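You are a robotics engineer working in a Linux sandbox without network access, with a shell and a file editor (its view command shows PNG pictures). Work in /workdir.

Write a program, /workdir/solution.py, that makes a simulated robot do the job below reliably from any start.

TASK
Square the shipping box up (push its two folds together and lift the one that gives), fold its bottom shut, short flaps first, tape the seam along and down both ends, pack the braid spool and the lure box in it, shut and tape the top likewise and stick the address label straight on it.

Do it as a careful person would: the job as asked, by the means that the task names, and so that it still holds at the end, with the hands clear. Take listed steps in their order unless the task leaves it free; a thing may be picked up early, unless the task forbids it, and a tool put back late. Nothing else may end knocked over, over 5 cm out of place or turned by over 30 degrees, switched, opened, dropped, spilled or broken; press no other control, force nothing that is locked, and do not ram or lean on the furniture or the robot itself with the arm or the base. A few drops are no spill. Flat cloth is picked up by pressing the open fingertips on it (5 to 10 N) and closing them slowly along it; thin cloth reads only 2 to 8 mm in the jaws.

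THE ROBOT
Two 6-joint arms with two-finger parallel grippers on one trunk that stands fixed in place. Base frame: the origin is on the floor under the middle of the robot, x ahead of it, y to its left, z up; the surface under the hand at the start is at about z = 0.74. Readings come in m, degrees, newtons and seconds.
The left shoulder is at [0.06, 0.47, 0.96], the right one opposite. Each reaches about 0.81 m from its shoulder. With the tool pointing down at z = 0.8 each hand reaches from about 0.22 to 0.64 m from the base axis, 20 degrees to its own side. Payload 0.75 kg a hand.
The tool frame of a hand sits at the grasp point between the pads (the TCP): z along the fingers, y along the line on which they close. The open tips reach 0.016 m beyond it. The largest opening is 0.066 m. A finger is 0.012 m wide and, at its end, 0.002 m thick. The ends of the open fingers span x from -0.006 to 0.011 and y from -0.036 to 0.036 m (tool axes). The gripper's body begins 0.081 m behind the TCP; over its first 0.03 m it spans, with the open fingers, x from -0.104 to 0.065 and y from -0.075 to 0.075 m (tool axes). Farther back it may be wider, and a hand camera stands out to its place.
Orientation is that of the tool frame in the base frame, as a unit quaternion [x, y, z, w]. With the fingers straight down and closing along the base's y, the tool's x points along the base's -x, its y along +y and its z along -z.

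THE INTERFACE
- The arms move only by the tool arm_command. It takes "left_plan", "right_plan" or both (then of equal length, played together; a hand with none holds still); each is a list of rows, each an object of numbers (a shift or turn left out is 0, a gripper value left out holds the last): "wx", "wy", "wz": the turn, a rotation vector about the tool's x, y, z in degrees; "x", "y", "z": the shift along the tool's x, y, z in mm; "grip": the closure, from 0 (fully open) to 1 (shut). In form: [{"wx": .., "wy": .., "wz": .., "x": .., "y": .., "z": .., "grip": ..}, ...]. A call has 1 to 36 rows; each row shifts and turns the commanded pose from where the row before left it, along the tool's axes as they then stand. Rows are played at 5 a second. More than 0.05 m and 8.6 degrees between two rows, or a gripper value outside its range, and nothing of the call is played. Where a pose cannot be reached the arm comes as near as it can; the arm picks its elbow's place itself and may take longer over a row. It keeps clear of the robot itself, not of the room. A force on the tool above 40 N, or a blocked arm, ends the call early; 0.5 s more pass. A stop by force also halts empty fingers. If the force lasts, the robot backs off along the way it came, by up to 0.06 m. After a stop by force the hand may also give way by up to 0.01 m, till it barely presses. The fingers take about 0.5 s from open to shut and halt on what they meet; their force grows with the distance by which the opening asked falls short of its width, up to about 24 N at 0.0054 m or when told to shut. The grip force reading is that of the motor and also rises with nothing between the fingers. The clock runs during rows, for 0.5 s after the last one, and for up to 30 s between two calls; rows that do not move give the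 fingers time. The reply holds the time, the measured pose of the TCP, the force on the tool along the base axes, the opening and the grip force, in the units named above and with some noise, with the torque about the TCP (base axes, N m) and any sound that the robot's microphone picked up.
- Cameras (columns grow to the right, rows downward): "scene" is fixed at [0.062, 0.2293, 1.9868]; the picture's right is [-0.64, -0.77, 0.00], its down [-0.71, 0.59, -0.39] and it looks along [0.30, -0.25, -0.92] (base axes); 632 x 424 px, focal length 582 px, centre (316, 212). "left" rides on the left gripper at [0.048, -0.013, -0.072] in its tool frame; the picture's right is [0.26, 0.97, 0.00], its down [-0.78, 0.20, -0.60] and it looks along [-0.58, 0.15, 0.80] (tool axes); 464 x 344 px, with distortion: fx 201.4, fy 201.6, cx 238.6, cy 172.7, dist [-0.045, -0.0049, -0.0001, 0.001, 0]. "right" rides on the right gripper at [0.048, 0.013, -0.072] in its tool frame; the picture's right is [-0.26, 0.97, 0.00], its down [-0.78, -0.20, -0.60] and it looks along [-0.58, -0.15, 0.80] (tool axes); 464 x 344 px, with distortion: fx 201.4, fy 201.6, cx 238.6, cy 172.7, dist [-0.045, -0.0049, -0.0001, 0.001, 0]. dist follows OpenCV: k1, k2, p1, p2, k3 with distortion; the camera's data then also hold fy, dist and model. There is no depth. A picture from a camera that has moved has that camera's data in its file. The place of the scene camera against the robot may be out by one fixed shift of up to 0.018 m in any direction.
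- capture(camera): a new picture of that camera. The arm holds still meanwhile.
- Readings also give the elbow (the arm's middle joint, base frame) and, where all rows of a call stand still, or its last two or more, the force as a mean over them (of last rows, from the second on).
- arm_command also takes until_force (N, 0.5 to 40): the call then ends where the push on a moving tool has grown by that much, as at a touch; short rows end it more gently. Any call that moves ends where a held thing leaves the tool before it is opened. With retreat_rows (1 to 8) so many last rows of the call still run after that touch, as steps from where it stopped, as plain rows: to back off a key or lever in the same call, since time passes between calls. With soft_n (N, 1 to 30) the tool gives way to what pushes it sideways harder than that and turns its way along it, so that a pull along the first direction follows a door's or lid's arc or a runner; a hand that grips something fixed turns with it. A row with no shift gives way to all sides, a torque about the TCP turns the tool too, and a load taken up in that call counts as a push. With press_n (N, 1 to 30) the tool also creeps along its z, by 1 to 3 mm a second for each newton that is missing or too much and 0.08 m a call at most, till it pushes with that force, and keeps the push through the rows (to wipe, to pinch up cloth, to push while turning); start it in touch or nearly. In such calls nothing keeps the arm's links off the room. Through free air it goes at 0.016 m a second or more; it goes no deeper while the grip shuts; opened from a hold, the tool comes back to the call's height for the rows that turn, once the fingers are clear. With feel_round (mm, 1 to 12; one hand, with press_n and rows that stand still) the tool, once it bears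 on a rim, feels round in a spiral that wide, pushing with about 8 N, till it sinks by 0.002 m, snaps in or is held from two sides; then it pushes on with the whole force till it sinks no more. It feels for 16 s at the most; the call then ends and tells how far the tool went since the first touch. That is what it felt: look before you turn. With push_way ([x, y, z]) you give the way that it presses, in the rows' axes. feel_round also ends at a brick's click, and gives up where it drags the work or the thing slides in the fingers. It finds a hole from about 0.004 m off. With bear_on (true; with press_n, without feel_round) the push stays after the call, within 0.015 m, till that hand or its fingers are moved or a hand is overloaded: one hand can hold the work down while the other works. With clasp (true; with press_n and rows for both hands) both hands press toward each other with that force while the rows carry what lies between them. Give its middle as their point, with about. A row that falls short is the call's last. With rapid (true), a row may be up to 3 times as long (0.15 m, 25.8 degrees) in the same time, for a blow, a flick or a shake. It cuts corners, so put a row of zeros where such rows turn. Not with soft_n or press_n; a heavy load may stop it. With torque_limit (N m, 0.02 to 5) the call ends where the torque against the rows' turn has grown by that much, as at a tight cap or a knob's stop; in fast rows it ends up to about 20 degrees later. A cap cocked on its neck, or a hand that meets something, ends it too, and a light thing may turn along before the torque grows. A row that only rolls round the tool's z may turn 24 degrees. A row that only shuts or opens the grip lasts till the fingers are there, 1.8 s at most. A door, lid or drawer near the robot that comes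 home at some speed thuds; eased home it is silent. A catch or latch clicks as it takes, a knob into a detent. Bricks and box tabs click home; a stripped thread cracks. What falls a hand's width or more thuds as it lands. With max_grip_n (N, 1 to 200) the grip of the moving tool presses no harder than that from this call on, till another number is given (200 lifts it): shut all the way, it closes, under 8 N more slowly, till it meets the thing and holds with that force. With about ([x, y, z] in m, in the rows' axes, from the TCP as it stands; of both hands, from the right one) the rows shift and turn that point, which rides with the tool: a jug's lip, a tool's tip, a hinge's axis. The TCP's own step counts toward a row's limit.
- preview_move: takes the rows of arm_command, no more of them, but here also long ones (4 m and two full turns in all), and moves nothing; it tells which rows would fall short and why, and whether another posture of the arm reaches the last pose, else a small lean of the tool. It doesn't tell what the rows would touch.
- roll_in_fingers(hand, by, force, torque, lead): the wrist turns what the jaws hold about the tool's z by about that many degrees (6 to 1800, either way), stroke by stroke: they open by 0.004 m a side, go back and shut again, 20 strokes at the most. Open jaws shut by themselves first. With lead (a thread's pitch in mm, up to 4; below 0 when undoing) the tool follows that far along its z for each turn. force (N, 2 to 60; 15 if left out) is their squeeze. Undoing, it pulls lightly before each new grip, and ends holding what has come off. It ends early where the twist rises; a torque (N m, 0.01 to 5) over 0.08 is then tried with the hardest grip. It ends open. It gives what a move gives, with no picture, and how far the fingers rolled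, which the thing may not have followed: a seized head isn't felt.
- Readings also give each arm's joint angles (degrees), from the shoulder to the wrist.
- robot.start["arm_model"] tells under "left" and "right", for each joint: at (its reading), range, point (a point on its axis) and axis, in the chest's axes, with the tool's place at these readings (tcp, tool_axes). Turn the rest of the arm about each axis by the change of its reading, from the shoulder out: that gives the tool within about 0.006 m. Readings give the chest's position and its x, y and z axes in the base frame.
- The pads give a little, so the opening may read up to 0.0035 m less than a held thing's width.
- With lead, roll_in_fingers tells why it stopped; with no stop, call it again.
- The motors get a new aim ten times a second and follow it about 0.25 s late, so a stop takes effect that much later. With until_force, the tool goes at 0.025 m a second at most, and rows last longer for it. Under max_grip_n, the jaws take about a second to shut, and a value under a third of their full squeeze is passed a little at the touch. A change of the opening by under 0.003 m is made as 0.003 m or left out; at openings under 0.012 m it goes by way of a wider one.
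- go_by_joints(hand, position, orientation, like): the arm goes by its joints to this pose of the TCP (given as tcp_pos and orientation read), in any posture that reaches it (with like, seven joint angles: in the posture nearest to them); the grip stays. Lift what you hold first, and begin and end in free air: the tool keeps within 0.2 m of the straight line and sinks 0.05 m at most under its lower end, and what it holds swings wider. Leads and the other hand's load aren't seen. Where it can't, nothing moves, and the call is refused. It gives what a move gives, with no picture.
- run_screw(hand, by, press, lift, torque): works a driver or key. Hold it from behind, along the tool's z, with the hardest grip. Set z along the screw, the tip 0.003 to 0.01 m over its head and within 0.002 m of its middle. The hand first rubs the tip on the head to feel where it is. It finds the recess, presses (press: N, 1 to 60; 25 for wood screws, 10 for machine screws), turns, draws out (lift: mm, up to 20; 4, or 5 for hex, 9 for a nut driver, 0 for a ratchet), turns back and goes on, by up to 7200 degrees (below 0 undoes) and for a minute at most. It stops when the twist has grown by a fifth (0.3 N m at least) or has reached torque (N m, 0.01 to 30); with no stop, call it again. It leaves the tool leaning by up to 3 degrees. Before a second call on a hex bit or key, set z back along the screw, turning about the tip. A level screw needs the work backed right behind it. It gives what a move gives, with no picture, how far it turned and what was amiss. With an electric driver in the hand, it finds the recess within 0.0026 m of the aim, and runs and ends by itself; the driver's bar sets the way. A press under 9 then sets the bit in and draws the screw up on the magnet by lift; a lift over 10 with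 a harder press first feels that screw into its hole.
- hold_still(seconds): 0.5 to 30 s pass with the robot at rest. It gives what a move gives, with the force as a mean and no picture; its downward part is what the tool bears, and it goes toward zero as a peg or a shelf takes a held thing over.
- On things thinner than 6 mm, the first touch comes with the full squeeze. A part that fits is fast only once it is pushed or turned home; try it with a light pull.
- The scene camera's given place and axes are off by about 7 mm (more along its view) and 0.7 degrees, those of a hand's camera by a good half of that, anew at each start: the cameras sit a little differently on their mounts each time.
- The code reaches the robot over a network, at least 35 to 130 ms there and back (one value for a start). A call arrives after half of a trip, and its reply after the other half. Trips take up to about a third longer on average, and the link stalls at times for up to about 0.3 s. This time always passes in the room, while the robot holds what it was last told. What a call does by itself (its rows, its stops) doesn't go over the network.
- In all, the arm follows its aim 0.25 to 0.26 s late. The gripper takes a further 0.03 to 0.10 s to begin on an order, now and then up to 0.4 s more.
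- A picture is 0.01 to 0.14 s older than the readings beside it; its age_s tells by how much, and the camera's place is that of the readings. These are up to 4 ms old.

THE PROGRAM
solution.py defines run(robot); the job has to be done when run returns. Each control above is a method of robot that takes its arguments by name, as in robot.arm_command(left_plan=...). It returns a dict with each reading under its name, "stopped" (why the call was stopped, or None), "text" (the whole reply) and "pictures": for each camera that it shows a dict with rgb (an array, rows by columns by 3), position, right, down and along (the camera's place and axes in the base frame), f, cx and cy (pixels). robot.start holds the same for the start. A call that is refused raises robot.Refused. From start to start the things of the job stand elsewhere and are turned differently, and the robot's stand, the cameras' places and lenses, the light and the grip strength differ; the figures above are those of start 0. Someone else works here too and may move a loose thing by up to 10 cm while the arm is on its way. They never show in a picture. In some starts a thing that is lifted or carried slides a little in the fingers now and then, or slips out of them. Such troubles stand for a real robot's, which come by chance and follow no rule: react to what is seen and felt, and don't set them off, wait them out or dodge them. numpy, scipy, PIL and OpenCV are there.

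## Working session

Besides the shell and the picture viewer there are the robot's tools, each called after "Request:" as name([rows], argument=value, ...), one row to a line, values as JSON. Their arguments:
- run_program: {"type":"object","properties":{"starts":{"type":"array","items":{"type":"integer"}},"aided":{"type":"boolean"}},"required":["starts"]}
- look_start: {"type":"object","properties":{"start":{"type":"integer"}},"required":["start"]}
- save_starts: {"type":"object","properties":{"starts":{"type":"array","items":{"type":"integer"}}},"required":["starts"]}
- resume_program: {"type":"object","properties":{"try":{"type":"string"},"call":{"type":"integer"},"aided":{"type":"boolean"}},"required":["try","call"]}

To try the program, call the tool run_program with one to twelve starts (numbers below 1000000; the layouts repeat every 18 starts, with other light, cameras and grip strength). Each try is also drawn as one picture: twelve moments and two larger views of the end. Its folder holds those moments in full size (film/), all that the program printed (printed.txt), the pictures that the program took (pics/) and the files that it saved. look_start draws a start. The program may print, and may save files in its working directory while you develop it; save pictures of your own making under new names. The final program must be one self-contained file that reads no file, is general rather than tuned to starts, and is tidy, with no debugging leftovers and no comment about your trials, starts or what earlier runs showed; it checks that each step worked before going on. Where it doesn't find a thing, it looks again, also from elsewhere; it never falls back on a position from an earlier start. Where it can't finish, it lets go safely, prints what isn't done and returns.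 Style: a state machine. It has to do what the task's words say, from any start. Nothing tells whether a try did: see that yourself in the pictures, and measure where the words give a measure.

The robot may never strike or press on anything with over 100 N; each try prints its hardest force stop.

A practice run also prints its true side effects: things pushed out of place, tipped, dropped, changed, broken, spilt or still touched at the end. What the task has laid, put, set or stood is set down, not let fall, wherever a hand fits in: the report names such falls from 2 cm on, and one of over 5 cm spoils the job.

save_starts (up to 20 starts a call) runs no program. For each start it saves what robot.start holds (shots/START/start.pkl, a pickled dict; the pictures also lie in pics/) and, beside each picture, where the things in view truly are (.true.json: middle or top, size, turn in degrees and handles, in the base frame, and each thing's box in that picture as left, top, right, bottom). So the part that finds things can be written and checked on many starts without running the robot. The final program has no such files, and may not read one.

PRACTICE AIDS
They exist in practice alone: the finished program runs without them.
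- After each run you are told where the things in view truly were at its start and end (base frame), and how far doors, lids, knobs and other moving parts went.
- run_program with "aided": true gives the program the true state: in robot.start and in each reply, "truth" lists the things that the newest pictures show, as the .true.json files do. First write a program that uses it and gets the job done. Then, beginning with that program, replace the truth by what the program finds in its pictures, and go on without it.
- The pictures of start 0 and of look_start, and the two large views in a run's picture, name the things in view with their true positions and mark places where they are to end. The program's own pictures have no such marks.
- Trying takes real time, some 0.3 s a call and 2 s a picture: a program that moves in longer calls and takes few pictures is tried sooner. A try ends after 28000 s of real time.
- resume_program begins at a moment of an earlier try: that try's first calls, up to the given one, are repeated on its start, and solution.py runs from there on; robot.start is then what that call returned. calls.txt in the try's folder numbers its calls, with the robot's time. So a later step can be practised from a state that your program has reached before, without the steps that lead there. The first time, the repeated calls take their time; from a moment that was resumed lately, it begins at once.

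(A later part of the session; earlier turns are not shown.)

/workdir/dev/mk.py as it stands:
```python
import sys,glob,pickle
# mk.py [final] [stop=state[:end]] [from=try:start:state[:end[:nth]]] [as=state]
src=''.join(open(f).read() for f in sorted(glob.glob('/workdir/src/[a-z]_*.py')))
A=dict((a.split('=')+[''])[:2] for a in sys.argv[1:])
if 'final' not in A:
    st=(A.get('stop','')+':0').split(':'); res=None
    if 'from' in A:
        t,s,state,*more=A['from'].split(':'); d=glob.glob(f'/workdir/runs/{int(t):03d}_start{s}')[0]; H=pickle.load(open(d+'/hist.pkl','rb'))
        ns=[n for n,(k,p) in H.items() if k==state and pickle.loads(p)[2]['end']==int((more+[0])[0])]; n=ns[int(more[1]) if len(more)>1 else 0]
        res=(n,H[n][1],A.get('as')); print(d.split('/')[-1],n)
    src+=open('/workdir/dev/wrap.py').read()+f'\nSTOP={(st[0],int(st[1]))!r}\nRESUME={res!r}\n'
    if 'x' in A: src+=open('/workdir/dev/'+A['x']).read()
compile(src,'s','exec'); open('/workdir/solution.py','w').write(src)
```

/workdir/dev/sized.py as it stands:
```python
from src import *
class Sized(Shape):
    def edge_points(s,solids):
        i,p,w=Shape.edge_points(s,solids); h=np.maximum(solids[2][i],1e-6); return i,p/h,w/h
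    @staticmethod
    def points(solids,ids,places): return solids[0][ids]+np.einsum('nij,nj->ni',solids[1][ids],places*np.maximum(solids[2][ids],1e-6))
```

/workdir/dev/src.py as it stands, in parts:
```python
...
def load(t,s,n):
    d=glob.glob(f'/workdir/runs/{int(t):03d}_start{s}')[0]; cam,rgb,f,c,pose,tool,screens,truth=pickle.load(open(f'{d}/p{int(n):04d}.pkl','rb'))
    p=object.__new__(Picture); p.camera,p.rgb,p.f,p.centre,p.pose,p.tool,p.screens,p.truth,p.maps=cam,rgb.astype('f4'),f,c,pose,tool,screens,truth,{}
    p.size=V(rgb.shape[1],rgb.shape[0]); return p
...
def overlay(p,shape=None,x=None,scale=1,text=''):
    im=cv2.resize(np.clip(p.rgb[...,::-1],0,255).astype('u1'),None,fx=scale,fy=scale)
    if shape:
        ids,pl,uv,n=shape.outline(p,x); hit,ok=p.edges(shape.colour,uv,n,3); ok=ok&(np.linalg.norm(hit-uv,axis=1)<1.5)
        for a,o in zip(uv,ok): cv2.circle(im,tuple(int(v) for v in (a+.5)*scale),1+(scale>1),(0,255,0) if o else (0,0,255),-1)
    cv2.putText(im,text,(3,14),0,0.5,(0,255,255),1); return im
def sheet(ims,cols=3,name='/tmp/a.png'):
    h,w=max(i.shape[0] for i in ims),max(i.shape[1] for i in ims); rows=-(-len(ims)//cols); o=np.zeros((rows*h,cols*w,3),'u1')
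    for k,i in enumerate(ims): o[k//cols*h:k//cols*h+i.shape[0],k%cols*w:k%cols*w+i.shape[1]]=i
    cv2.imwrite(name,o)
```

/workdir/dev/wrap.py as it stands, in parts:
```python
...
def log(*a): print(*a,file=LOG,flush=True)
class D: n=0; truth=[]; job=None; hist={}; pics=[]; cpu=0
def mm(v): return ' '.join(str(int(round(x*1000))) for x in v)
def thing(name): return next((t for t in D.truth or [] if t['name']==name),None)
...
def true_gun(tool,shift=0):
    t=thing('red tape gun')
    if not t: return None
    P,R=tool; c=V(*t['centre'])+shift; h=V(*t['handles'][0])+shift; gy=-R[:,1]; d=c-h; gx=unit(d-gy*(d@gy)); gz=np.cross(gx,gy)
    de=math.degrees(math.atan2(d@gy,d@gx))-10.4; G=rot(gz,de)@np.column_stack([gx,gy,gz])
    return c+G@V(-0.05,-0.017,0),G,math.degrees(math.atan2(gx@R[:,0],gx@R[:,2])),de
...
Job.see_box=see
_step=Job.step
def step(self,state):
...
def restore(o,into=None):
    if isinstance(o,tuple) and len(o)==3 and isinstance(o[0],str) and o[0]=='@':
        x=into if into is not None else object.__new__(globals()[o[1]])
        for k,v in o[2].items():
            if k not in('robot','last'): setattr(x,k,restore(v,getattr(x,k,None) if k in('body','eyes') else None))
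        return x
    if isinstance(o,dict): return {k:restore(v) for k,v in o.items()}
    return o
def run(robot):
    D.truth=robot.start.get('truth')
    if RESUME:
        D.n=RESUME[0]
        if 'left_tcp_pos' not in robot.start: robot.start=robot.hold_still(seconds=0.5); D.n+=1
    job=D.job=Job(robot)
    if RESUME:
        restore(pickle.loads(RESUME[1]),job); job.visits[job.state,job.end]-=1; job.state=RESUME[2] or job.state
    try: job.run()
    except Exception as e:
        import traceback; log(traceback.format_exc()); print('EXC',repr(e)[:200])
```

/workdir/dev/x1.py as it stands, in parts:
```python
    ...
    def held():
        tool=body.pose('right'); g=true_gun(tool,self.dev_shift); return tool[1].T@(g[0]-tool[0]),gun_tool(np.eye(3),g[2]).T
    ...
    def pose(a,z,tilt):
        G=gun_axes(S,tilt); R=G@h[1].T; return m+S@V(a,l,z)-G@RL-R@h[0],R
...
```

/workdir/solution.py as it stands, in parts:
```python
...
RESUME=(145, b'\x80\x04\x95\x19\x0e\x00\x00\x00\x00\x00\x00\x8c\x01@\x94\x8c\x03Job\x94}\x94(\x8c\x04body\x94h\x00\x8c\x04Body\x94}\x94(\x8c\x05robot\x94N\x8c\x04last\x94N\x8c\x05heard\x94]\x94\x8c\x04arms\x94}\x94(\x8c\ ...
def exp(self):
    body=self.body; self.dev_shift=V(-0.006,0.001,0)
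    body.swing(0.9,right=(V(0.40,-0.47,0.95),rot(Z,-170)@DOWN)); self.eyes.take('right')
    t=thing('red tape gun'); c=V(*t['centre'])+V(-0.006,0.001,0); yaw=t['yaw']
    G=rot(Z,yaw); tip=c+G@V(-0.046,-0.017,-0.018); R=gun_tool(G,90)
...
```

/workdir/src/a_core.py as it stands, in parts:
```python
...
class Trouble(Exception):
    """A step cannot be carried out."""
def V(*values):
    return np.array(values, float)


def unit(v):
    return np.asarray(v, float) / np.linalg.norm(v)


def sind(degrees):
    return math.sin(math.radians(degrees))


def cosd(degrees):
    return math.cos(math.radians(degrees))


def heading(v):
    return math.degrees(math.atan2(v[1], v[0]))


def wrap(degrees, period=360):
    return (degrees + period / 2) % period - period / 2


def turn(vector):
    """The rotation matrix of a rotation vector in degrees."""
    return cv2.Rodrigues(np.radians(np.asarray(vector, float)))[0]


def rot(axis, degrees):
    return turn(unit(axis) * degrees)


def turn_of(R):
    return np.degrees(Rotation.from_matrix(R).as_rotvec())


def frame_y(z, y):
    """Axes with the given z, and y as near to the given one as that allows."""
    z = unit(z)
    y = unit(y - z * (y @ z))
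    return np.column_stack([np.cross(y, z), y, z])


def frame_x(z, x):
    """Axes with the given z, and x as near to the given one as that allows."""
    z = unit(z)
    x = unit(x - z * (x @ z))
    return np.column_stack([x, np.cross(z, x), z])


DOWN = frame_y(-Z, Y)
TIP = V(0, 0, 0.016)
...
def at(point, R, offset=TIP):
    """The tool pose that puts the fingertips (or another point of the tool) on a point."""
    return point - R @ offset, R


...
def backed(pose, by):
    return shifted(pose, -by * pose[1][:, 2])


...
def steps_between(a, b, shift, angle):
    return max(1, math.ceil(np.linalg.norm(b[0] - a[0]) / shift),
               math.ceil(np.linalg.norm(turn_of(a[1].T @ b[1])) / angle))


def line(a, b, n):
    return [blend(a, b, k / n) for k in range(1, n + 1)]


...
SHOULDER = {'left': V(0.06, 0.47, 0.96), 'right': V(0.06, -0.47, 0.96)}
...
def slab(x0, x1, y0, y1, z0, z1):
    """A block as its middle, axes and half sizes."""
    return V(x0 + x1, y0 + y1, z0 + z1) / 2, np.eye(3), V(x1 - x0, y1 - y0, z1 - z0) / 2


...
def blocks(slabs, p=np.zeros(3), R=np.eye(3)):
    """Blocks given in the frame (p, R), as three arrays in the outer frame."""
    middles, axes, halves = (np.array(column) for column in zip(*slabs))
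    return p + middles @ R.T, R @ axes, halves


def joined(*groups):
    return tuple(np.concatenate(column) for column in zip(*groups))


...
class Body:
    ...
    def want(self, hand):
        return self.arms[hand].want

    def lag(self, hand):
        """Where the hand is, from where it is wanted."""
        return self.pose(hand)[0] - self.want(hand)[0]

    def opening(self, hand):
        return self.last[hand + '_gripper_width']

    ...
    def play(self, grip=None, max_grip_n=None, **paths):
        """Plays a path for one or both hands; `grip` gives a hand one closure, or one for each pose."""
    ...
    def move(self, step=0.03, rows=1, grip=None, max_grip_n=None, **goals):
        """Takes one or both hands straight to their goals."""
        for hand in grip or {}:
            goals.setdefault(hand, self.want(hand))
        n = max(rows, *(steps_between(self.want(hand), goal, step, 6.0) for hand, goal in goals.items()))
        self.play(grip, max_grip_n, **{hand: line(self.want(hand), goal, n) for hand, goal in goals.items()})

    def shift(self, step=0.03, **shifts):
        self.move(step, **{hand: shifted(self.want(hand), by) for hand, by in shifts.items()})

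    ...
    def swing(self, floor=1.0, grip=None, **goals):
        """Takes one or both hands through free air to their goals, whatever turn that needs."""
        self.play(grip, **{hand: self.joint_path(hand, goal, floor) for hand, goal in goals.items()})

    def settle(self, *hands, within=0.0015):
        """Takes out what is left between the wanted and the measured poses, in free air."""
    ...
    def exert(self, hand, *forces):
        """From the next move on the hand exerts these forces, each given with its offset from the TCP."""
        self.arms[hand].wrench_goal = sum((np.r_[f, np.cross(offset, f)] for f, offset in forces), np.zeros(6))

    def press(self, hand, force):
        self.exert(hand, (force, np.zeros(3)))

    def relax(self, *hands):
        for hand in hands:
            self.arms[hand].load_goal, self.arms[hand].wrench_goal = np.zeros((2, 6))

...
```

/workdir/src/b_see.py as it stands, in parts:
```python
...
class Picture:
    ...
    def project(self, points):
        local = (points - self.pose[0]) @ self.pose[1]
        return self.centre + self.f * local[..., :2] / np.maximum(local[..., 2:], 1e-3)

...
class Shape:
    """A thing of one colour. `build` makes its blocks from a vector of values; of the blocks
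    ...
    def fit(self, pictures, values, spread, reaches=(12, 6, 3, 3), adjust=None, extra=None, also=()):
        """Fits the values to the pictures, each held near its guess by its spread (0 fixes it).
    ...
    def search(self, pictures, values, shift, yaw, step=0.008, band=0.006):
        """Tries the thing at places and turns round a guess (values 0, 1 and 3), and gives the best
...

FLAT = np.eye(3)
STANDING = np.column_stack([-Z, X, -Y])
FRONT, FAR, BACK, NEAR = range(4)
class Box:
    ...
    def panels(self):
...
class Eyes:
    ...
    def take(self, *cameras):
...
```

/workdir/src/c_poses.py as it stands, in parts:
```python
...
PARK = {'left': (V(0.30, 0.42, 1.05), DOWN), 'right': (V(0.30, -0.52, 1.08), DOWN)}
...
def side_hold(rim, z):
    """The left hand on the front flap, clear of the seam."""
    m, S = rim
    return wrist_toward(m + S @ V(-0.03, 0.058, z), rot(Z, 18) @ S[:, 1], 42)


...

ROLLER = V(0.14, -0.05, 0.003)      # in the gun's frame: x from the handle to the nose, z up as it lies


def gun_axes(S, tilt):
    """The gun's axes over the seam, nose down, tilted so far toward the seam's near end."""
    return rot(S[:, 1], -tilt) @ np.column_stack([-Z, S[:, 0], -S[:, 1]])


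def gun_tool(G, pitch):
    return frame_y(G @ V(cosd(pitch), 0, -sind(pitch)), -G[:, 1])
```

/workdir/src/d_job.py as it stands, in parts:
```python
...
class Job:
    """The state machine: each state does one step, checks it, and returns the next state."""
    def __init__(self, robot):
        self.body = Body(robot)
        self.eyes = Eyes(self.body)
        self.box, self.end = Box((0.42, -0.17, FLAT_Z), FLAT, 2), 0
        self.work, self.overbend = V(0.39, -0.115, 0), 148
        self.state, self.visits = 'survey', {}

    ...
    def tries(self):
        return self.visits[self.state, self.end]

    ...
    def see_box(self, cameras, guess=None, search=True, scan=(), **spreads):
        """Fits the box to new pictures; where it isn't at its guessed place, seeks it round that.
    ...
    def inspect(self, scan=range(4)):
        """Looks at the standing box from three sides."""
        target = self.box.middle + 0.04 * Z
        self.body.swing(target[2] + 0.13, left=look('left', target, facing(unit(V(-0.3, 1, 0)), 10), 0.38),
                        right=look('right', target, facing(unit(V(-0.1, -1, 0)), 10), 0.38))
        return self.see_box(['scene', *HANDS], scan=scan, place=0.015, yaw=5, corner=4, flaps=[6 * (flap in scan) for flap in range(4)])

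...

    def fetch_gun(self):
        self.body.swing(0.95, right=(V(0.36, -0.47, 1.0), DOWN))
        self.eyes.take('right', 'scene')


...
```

View /tmp/a.png

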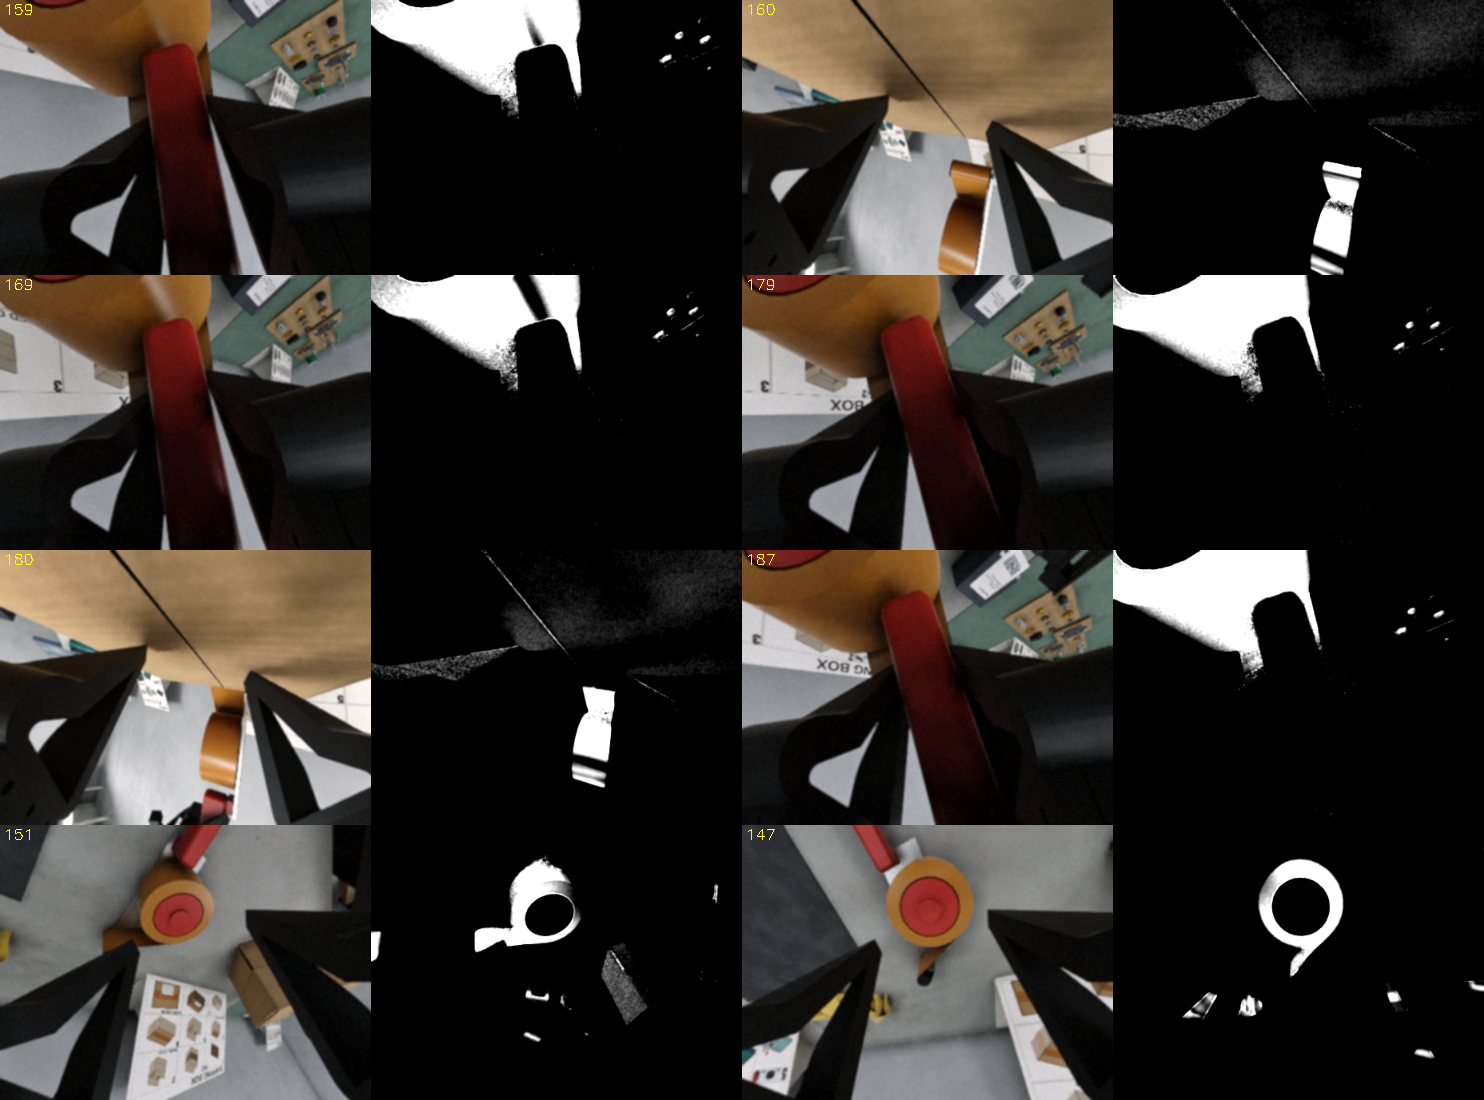

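```bash
cd /workdir/dev; cat > t7.py <<'E'
from sized import *
H=V(-0.05,-0.017,0); sft=V(-0.006,0.001,0)
def prism(c,r,h,n=6): return [(c,rot(Z,a),V(r*cosd(45/n)**2,r*math.tan(math.pi/4/n)*cosd(45/n)**2,h)) for a in np.arange(0,180,90/n)]
def band(a,b,h): d=unit(b-a); return [((a+b)/2,frame_x(Z,d),V(np.linalg.norm(b-a)/2,0.0005,h))]
def parts(y): return prism(V(0.082,0.0267,0.003),0.053,0.024)+band(V(y[0],y[1],0.003),V(y[2],y[3],0.003),0.024)+prism(V(y[4],y[5],0.003),y[6],0.024,2)
P=[load(74,0,n) for n in(147,149,151,156)]; D.truth=P[0].truth; t=thing('red tape gun'); G=rot(Z,t['yaw']); c=V(*t['centre'])+V(-0.004,-0.0005,0)+G@H
for p in P: p.pose=(G.T@(p.pose[0]-c),G.T@p.pose[1]); p.screens=(( p.screens[0]-c)@G,G.T@p.screens[1],p.screens[2])
for n in(160,164):
    p=load(76,0,n); r=load(76,0,n-1); D.truth=p.truth; c,G,_,_=true_gun(r.tool,sft); p.pose=(G.T@(p.pose[0]-c),G.T@p.pose[1]); p.screens=(( p.screens[0]-c)@G,G.T@p.screens[1],p.screens[2]); P.append(p)
y=V(0.125,0.055,0.178,-0.04,0.188,-0.035,0.011)
ims=[]
for p in P:
    im=overlay(p,Shape('tape',lambda y:blocks(parts(y)),pitch=0.006),y,3); c=(p.project(V(0.15,0,0))*3).astype(int); im=cv2.copyMakeBorder(im,300,300,300,300,0); ims.append(im[c[1]+80:c[1]+520,c[0]+80:c[0]+520])
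sheet(ims,3)
E
python3 t7.py
```

```text
(no output)
```

View /tmp/a.png

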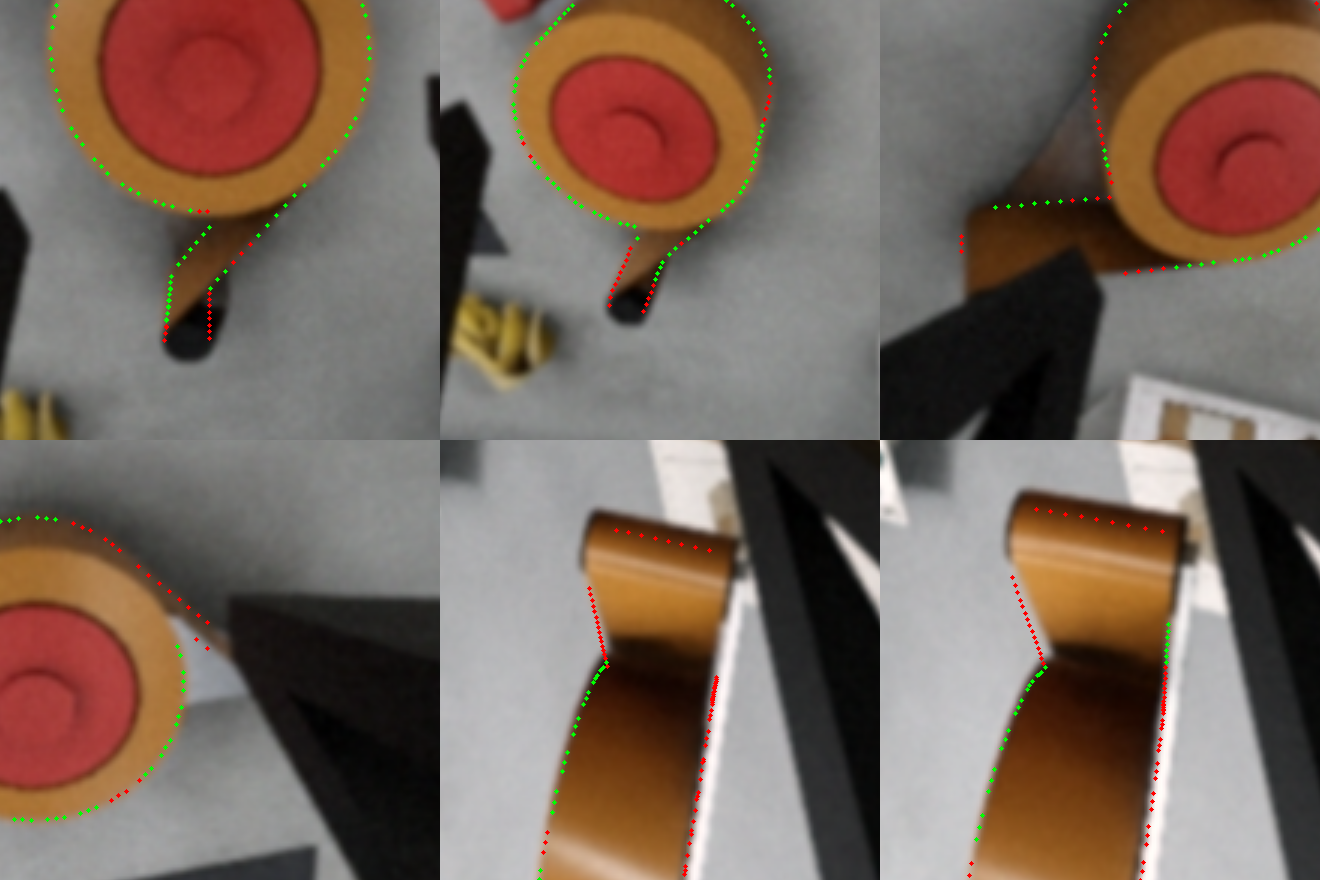

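```bash
cd /workdir/dev; cat > t4.py <<'E'
from src import *
RL=V(0.19,-0.033,0.003); sft=V(-0.006,0.001,0)
def rigid(colour,slabs,discs=(),pose=(np.zeros(3),np.eye(3)),pitch=0.006):
    p,R=pose
    return Shape(colour,lambda x:blocks(slabs,p+R@x[:3],R@turn((0,0,x[3]))@turn((x[4],x[5],0))),discs,pitch)
def prism(c,r,h,n): return [(c,rot(Z,a),V(r*cosd(60/n),r*sind(90/n),h)) for a in np.arange(0,180,180/n)]
def band(a,b,h): d=unit(b-a); return [((a+b)/2,frame_x(Z,d),V(np.linalg.norm(b-a)/2,0.0005,h))]
TP=prism(V(0.082,0.0267,0.003),0.053,0.024,12)+band(V(0.125,0.055,0.003),V(0.18,-0.043,0.003),0.024)+prism(V(0.19,-0.035,0.003),0.013,0.024,4)
SL=[slab(-0.107,0.021,-0.011,0.011,-0.014,0.014),(V(0.082,0.0267,0.027),np.eye(3),V(0.036,0.036,0))]
ims=[]
for n in(155,159,163,167,169,173,175,177,179,183,185,187,194,196,200,202,206,210):
    p=load(76,0,n); D.truth=p.truth; P,R=p.tool; h,Gt,psi,de=true_gun(p.tool,sft); Q=h+Gt@RL
    o=f'{n} psi {psi:.0f} de {de:.0f}'
    for pics in([p],)+(([p,load(76,0,n+1)],) if n in(159,163,169,179,187) else()):
        G=R@gun_tool(np.eye(3),42).T; c=P+R@V(0.009,0,-0.003); t0=time.time()
        sh=rigid('tape',TP,(),(c,G)); s2=rigid('red',SL,(1,),(c,G)); x,share,left=sh.fit(pics,np.zeros(6),(0.005,0.001,0.003,5,1,6),(30,16,8,4,3),also=[s2])
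        G2=G@turn((0,0,x[3]))@turn((x[4],x[5],0)); h2=c+G@x[:3]
        o+=f' | roller {mm(Gt.T@(h2+G2@RL-Q))} handle {mm(Gt.T@(h2-h))} {turn_of(Gt.T@G2).round(0)} {share:.2f}'
        if len(pics)==2 and n in(159,179,187): ims+=[overlay(q,sh,x) for q in pics]
    print(o)
sheet(ims[::2]+ims[1::2],3); print(time.time()-t0)
E
python3 t4.py
```

```text
155 psi 42 de -0 | roller 2 0 0 handle 1 -2 -5 [-2. -1.  0.] 0.67
159 psi 41 de 0 | roller 7 4 -13 handle 6 2 -1 [-2.  4.  1.] 0.44 | roller 3 0 -2 handle 4 2 1 [ 2.  1. -0.] 0.45
163 psi 42 de 0 | roller 6 4 -14 handle 6 2 -2 [-2.  4.  0.] 0.50 | roller 5 2 -2 handle 5 2 -1 [-1.  0. -0.] 0.35
167 psi 41 de -0 | roller 7 4 -13 handle 7 2 -1 [-2.  4.  1.] 0.42
169 psi 42 de -0 | roller 4 2 -13 handle 4 0 0 [-0.  4.  1.] 0.35 | roller 5 2 -2 handle 5 0 -1 [-1.  1.  0.] 0.41
173 psi 41 de -0 | roller 2 3 -8 handle 2 0 3 [-0.  3.  1.] 0.28
175 psi 41 de 7 | roller 5 3 -6 handle 4 -1 -1 [-2.  2.  1.] 0.32
177 psi 41 de 7 | roller 5 3 -7 handle 5 0 -2 [-2.  2.  1.] 0.33
179 psi 42 de 7 | roller 8 2 -13 handle 7 1 -3 [-2.  3.  0.] 0.46 | roller 5 0 -1 handle 5 1 -1 [-1.  0. -0.] 0.36
183 psi 41 de 7 | roller 8 3 -12 handle 8 0 -3 [-2.  3.  1.] 0.50
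185 psi 41 de 7 | roller 8 4 -9 handle 7 1 -2 [-2.  2.  1.] 0.48
187 psi 41 de 7 | roller 7 3 -7 handle 6 1 -3 [-2.  2.  1.] 0.47 | roller 5 1 3 handle 5 1 -2 [-1. -1. -0.] 0.33
194 psi 41 de 1 | roller 0 -4 1 handle 1 3 -2 [-1. -1. -2.] 0.66
196 psi 47 de 2 | roller 1 0 -5 handle 2 3 3 [-0.  3. -1.] 0.35
200 psi 41 de 7 | roller 0 0 10 handle 2 5 -6 [-2. -4. -2.] 0.62
202 psi 41 de 7 | roller -1 -4 5 handle 1 5 -6 [-2. -3. -3.] 0.52
206 psi 41 de 7 | roller 4 4 3 handle 5 5 -5 [-3. -2. -1.] 0.69
210 psi 40 de 8 | roller 1 -3 10 handle 3 6 -7 [-2. -5. -3.] 0.54
0.13465166091918945
```

View /tmp/a.png

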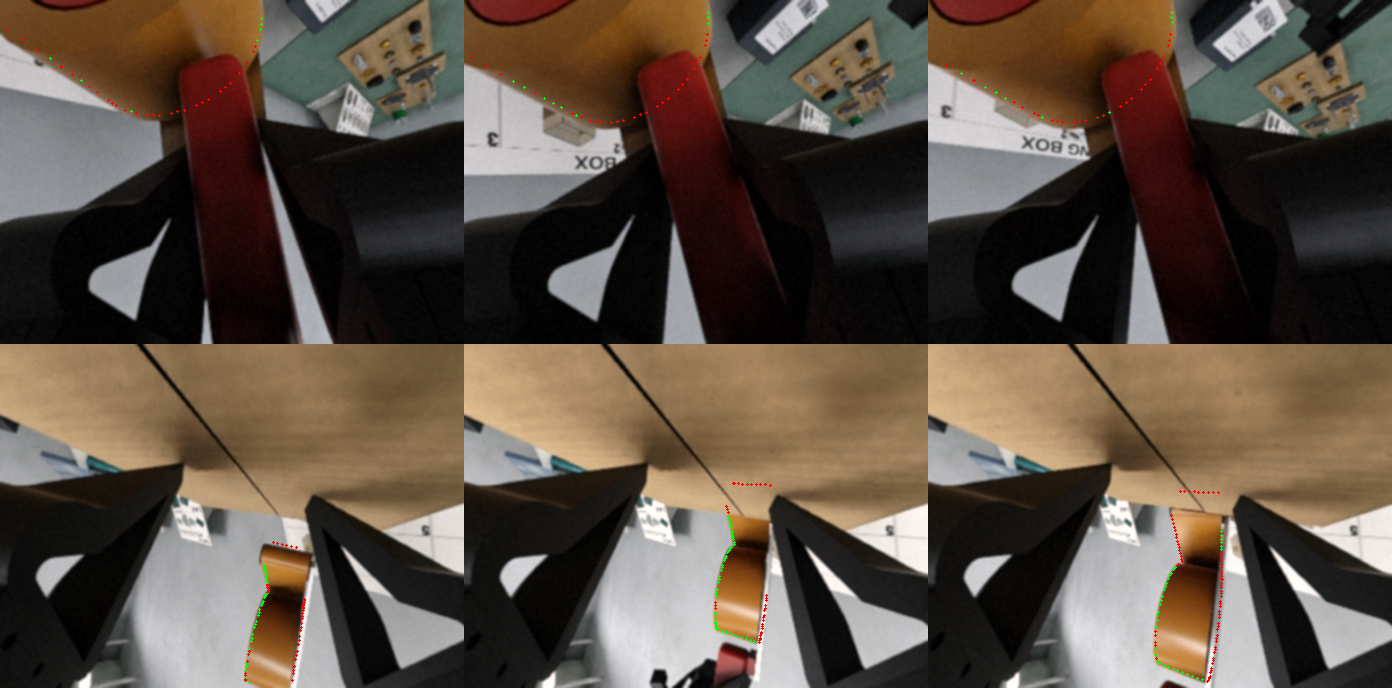

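```bash
cd /workdir; python3 - <<'E'
s=open('src/b_see.py').read()
s=s.replace('''FLAT = np.eye(3)
''','''class Thing:
    """A rigid thing, given as parts of one colour each: (colour, blocks, which of them are discs)."""

    def __init__(self, *parts):
        self.parts = parts

    @staticmethod
    def pose(base, x):
        return base[0] + base[1] @ x[:3], base[1] @ turn(Z * x[3]) @ turn((x[4], x[5], 0))

    def shapes(self, base):
        return [Shape(colour, lambda x, slabs=slabs: blocks(slabs, *self.pose(base, x)), discs, 0.006)
                for colour, slabs, discs in self.parts]

    def fit(self, pictures, pose, spread, reaches=(24, 12, 6, 3, 3)):
        """The pose that fits the pictures, and the share of the outline that bears it out."""
        first, *others = self.shapes(pose)
        x, share, _ = first.fit(pictures, np.zeros(6), spread, reaches, also=others)
        return self.pose(pose, x), share

    def refit(self, pictures, pose):
        return self.fit(pictures, pose, (0.01, 0.01, 0, 5, 0, 0))

    def find(self, pictures, middle, shift, yaw):
        """Seeks the thing as it lies, round a place and within so many degrees."""
        origin = np.zeros(3), np.eye(3)
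        x, contrast = self.shapes(origin)[0].search(pictures, np.r_[middle, 0, 0, 0], shift, yaw)
        pose, share = self.refit(pictures, self.pose(origin, x))
        return pose, share * (contrast > 0.35)


def prism(middle, radius, half_height, n):
    """Blocks that together make a cylinder."""
    return [(middle, rot(Z, angle), V(radius * cosd(60 / n), radius * sind(90 / n), half_height))
            for angle in np.arange(n) * 180 / n]


def disc(middle, radius):
    return middle, np.eye(3), V(radius, radius, 0)


# The tape gun's frame sits in its handle where that is gripped: x to the nose, z up as it lies.
ROLLER, NOSE = V(0.19, -0.034, 0.003), V(0.195, 0, -0.029)
GUN = Thing(('red', [slab(-0.107, 0.021, -0.011, 0.011, -0.014, 0.014), disc(V(0.082, 0.027, 0.027), 0.036)], (1,)),
            ('tape', prism(V(0.082, 0.027, 0.003), 0.053, 0.024, 12) + prism(ROLLER, 0.014, 0.024, 4)
             + [(V(0.1525, 0.006, 0.003), rot(Z, -60.7), V(0.056, 0.0005, 0.024))], ()))

FLAT = np.eye(3)
''')
open('src/b_see.py','w').write(s)
s=open('src/c_poses.py').read()
s=s.replace('''ROLLER = V(0.14, -0.05, 0.003)      # in the gun's frame: x from the handle to the nose, z up as it lies


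''','')
s+='''

def gun_grip(gun, raised, tip=V(0.004, 0, -0.018)):
    """Upright fingers on the handle of the gun, which is raised so many degrees about its nose."""
    p, G = gun
    return at(p + G @ (NOSE + rot(Y, raised) @ (tip - NOSE)), gun_tool(G, 90))


def grippable(gun):
    """The gun's pose, turned a little where the wrist's last joint would not reach it."""
    p, G = gun
    off = wrap(heading(G[:, 0]) - heading(p - SHOULDER['right']))
    return p, rot(Z, math.copysign(max(abs(off), 10), off + 2) - off) @ G
'''
open('src/c_poses.py','w').write(s)
s=open('src/d_job.py').read()
a=s.index("    def fetch_gun(self):"); b=s.index("def run(robot)")
s=s[:a]+'''    # ---- taping

    def fetch_gun(self):
        """Takes the gun by its handle and raises that in a light grip, till the gun rests against the palm."""
        body = self.body
        viewpoint = V(0.46, -0.47, 1.0) + (V(0, 0, 0), V(0, -0.1, 0.03), V(0.03, 0.1, 0.03))[(self.tries() - 1) % 3]
        body.swing(0.95, {'right': 0}, right=(viewpoint, rot(Z, -165) @ DOWN))
        gun, share = GUN.find(self.eyes.take('right', 'scene'), V(0.43, -0.49, 0.769), 0.22, 50 if self.tries() < 3 else 180)
        if share < 0.5:
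            return 'fetch_gun'
        body.swing(0.84, right=backed(gun_grip(grippable(gun), 0), 0.09))
        near, share = GUN.refit(self.eyes.take('right'), gun)
        if share < 0.5 or steps_between(gun, near, 0.015, 8) > 1:
            return 'fetch_gun'
        gun = grippable(near)
        self.gun_home = self.gun_home or gun
        body.move(right=backed(gun_grip(gun, 0), 0.05))
        body.settle('right')
        body.move(0.015, right=gun_grip(gun, 0))
        body.grip(10, right=1)
        if not self.holds_gun():
            body.grip(200, right=0)
            body.shift(right=0.1 * Z)
            return 'fetch_gun'
        body.press('right', 2 * Z)
        body.play(right=[gun_grip(gun, raised) for raised in range(3, 55, 3)])
        body.grip(200, right=1)
        body.press('right', 4 * Z)
        body.move(right=(V(0.40, -0.48, 1.07), body.want('right')[1]))
        self.held, self.aside = (V(0.009, 0, -0.003), gun_tool(np.eye(3), 42).T), 0.0
        return 'start_tape'

    def holds_gun(self):
        return 0.017 < self.body.opening('right') < 0.029

    def gun_pose(self, along, up, tilt):
        """The right hand's pose that puts the gun's roller at a place over the seam's line."""
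        m, S = self.box.rim()
        G = gun_axes(S, tilt)
        R = G @ self.held[1].T
        return m + S @ V(along, self.aside, up) - G @ ROLLER - R @ self.held[0], R

    def roll(self, along, up, tilt, push=(0, 0), step=0.008):
        """Takes the roller to a place, pushing with so many newtons along the seam and upward."""
        p, R = self.gun_pose(along, up, tilt)
        grip, G = R @ self.held[0], R @ self.held[1]
        self.body.exert('right', (self.box.rim()[1] @ V(push[0], 0, push[1]), grip + G @ ROLLER),
                        (4 * Z, grip + G @ V(0.07, 0.01, 0)))
        self.body.move(step, 3, right=(p, R))

    def see_roller(self, *cameras):
        """Where the roller is from the middle of the seam; also renews how the gun sits in the hand."""
        pictures = self.eyes.take('right', *cameras)
        for picture in pictures[1:]:
            picture.screens = joined(picture.screens, self.box.panels())
        p, R = pictures[0].tool
        spreads = (0.004, 0.001, 0.003, 5, 1, 6) if cameras else (0.001, 0.001, 0.0003, 5, 0.3, 1.5)
        (origin, G), share = GUN.fit(pictures, (p + R @ self.held[0], R @ self.held[1]), spreads, (30, 16, 8, 4, 3))
        if share < 0.15 or not self.holds_gun():
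            raise Trouble('the gun is not in the hand')
        self.held = R.T @ (origin - p), frame_y(R.T @ G[:, 2] * V(1, 0, 1), -Y)
        m, S = self.box.rim()
        return S.T @ (origin + G @ ROLLER - m)

    def steer(self, *cameras):
        roller = self.see_roller(*cameras)
        self.aside = np.clip(self.aside - 0.5 * roller[1], -0.012, 0.012)
        return roller

    def start_tape(self):
        """Sticks the tape on the far end, and rolls it up that and over the edge."""
        self.body.swing(0.9, right=self.gun_pose(0.16, 0.035, 0))
        self.see_roller('left')
        self.roll(0.165, -0.015, -10, step=0.015)
        self.see_roller('left')
        self.roll(0.152, -0.045, -20, step=0.015)
        self.steer('left')
        self.body.heard.clear()
        for up, tilt in ((-0.045, -20), (-0.025, -12), (0, -5)):
            self.roll(0.125, up, tilt, (-3.8, 0))
        along, _, height = self.steer('left')
        while along > 0.128 and height < 0.012 and up < 0.05:
            up += np.clip(0.008 - height, 0.005, 0.012)
            self.roll(0.125, up, 0, (-3.8, 0))
            along, _, height = self.steer('left')
        self.level = 0.014
        self.roll(0.105, self.level, 0, (-1, -5))
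        self.roll_on(0.075, 0, 'left')
        return 'finish_tape'

    def roll_on(self, along, tilt, *cameras):
        self.level += np.clip(self.body.lag('right')[2], -0.004, 0.004)
        self.roll(along, self.level, tilt, (-1, -5))
        return self.steer(*cameras)

    def finish_tape(self):
        """The left hand moves aside; the gun goes on along the seam and down the near end, and cuts the tape."""
        body = self.body
        rim = self.box.rim()
        body.relax('left')
        body.shift(0.012, left=rim[1] @ V(-0.01, 0, 0.05))
        body.move(left=side_hold(rim, 0.03))
        body.move(0.01, left=side_hold(rim, -0.008))
        self.see_box(['scene'], search=False, place=0.005, yaw=2)
        for along, tilt in ((0.04, 10), (0, 18), (-0.04, 24), (-0.09, 30)):
            self.roll_on(along, tilt)
        self.roll(-0.115, self.level, 40, (-1, -5))
        self.roll(-0.145, self.level - 0.004, 50, (0, -3))
        self.roll(-0.148, -0.025, 58, (0, -2))
        for up in (-0.025, -0.04, -0.06):
            self.roll(-0.13, up, 60, (3, -2))
        self.see_roller()
        for along, up, tilt in ((-0.17, -0.055, 55), (-0.19, -0.005, 35), (-0.22, 0.065, 15)):
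            self.roll(along, up, tilt)
        return 'return_gun'

    def return_gun(self):
        """Sets the gun's nose down where it lay, and lowers the handle in a light grip."""
        body, home = self.body, self.gun_home
        body.relax('left')
        body.shift(0.015, left=0.05 * Z)
        body.swing(self.box.middle[2] + 0.1, left=PARK['left'])
        body.press('right', 4 * Z)
        self.aside = -0.2
        body.move(right=self.gun_pose(-0.1, 0.06, 0))
        body.move(right=self.gun_pose(0.1, max(0, 0.95 - self.box.rim()[0][2]), 0))
        body.swing(0.9, right=(V(0.40, -0.48, 1.07), gun_tool(home[1], 90)))
        self.see_roller()
        tip = self.held[1].T @ (TIP - self.held[0])
        raised = math.degrees(math.asin(self.held[1][2, 0]))
        body.move(right=backed(gun_grip(home, raised, tip), 0.02))
        body.press('right', 2 * Z)
        body.move(0.006, right=gun_grip(home, raised, tip))
        body.grip(10, right=1)
        body.play(right=[gun_grip(home, angle, tip) for angle in np.linspace(raised, 0, 17)])
        body.relax('right')
        body.grip(200, right=0)
        body.shift(right=0.1 * Z)
        return 'check_tape'

    def check_tape(self):
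        self.inspect([FRONT, BACK])


'''+s[b:]
s=s.replace("        self.state, self.visits = 'survey', {}","        self.gun_home = self.held = self.aside = self.level = None\n        self.state, self.visits = 'survey', {}")
open('src/d_job.py','w').write(s)
s=open('dev/wrap.py').read()
s=s.replace("_step=Job.step","""_roller=Job.see_roller
def roller(self,*a):
    r=_roller(self,*a); log('      roller',mm(r),'held',mm(self.held[0]),round(math.degrees(math.acos(self.held[1][2,0]))),'aside',round(self.aside*1000)); return r
Job.see_roller=roller
_tfit=Thing.refit
def tfit(self,*a):
    r=_tfit(self,*a); log('      thing',mm(r[0][0]),round(heading(r[0][1][:,0]))); return r
Thing.refit=tfit
_step=Job.step""")
s=s.replace("    if RESUME:\n        restore(","    if RESUME:\n        job.dev_shift=V(-0.006,0.001,0)\n        restore(")
open('dev/wrap.py','w').write(s)
E
python3 dev/mk.py from=73:0:fetch_gun
```

```text
073_start0 145
```

Request:
resume_program(try="073_start0", call=145, aided=true)

```text
start 0: the program ran to its end; ended at 463 s after 75 calls; force stops 0; side effects: none; picture: runs/077_start0/film.png
truly, at the start (base frame, m): shipping box middle [0.4, -0.09, 0.742], turned -90.0 degrees; braid spool middle [0.358, 0.067, 0.76], turned -87.0 degrees; shipping box inside top [0.355, -0.09, 0.828], turned -90.0 degrees; lure box middle [0.29, 0.14, 0.757], turned -87.0 degrees; address label middle [0.52, 0.14, 0.815], turned -90.0 degrees; shipping box front bottom flap middle [0.306, -0.09, 0.742], turned to 0.0 degrees (shut 90.0, open 0.0); shipping box left bottom flap middle [0.31, -0.055, 0.749], turned to 0.0 degrees (shut 90.0, open 0.0); shipping box back bottom flap middle [0.306, -0.26, 0.752], turned to 0.0 degrees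 (shut 90.0, open 0.0); shipping box left wall middle [0.4, -0.055, 0.749], turned to 2.0 degrees (shut 90.0, open 0.0); shipping box back wall middle [0.4, -0.26, 0.752], turned to 178.0 degrees (shut 90.0, open 0.0); shipping box front top flap middle [0.494, -0.09, 0.742], turned to 0.0 degrees (shut 90.0, open 0.0); shipping box left top flap middle [0.49, -0.055, 0.749], turned to 0.0 degrees (shut 90.0, open 0.0); shipping box back top flap middle [0.494, -0.26, 0.752], turned to 0.0 degrees (shut 90.0, open 0.0); label feeder middle [0.546, 0.14, 0.777], turned -90.0 degrees; red tape gun middle [0.414, -0.491, 0.769], turned 10.0 degrees; leaflet middle [0.734, -0.175, 0.873], turned -90.0 degrees
truly, at the end (base frame, m): shipping box middle [0.442, -0.029, 0.876], turned 146.0 degrees; braid spool middle [0.358, 0.068, 0.76], turned -87.0 degrees; shipping box inside top [0.394, -0.101, 0.921], turned 146.0 degrees; lure box middle [0.29, 0.14, 0.757], turned -87.0 degrees; address label middle [0.52, 0.14, 0.815], turned -90.0 degrees; shipping box right bottom flap middle [0.325, -0.056, 0.923], turned to 90.0 degrees (shut 90.0, open 0.0); shipping box front bottom flap middle [0.418, -0.065, 0.927], turned to 90.3 degrees (shut 90.0, open 0.0); shipping box back bottom flap middle [0.364, -0.134, 0.927], turned to 90.2 degrees (shut 90.0, open 0.0); shipping box right wall middle [0.29, -0.031, 0.876], turned to 87.8 degrees (shut 90.0, open 0.0); shipping box left bottom flap middle [0.457, -0.142, 0.923], turned to 90.0 degrees (shut 90.0, open 0.0); shipping box back wall middle [0.34, -0.169, 0.876], turned to 92.2 degrees (shut 90.0, open 0.0); shipping box left wall middle [0.492, -0.168, 0.876], turned to 87.8 degrees (shut 90.0, open 0.0);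 shipping box right top flap middle [0.29, -0.031, 0.787], turned to 0.0 degrees (shut 90.0, open 0.0); shipping box front top flap middle [0.442, -0.029, 0.783], turned to -0.1 degrees (shut 90.0, open 0.0); shipping box back top flap middle [0.34, -0.169, 0.783], turned to 1.2 degrees (shut 90.0, open 0.0); label feeder middle [0.546, 0.14, 0.777], turned -90.0 degrees
truly, parts that move: shipping box front bottom flap turns from 90 (shut) to 0 (open) degrees: 0 at the start, 0 to 90.3 on the way, 90.3 at the end; shipping box left bottom flap turns from 90 (shut) to 0 (open) degrees: 0 at the start, 0 to 90 on the way, 90 at the end; shipping box back bottom flap turns from 90 (shut) to 0 (open) degrees: 0 at the start, 0 to 90.3 on the way, 90.2 at the end; shipping box left wall turns from 90 (shut) to 0 (open) degrees: 2 at the start, 2 to 87.9 on the way, 87.8 at the end; shipping box back wall turns from 90 (shut) to 0 (open) degrees: 178 at the start, 92.1 to 178 on the way, 92.2 at the end; shipping box front top flap turns from 90 (shut) to 0 (open) degrees: 0 at the start, -1 to 0 on the way, -0.1 at the end; shipping box left top flap turns from 90 (shut) to 0 (open) degrees: 0 at the start, -0.1 to 0 on the way, -0.1 at the end; shipping box back top flap turns from 90 (shut) to 0 (open) degrees: 0 at the start, 0 to 3.3 on the way, 1.2 at the end
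```

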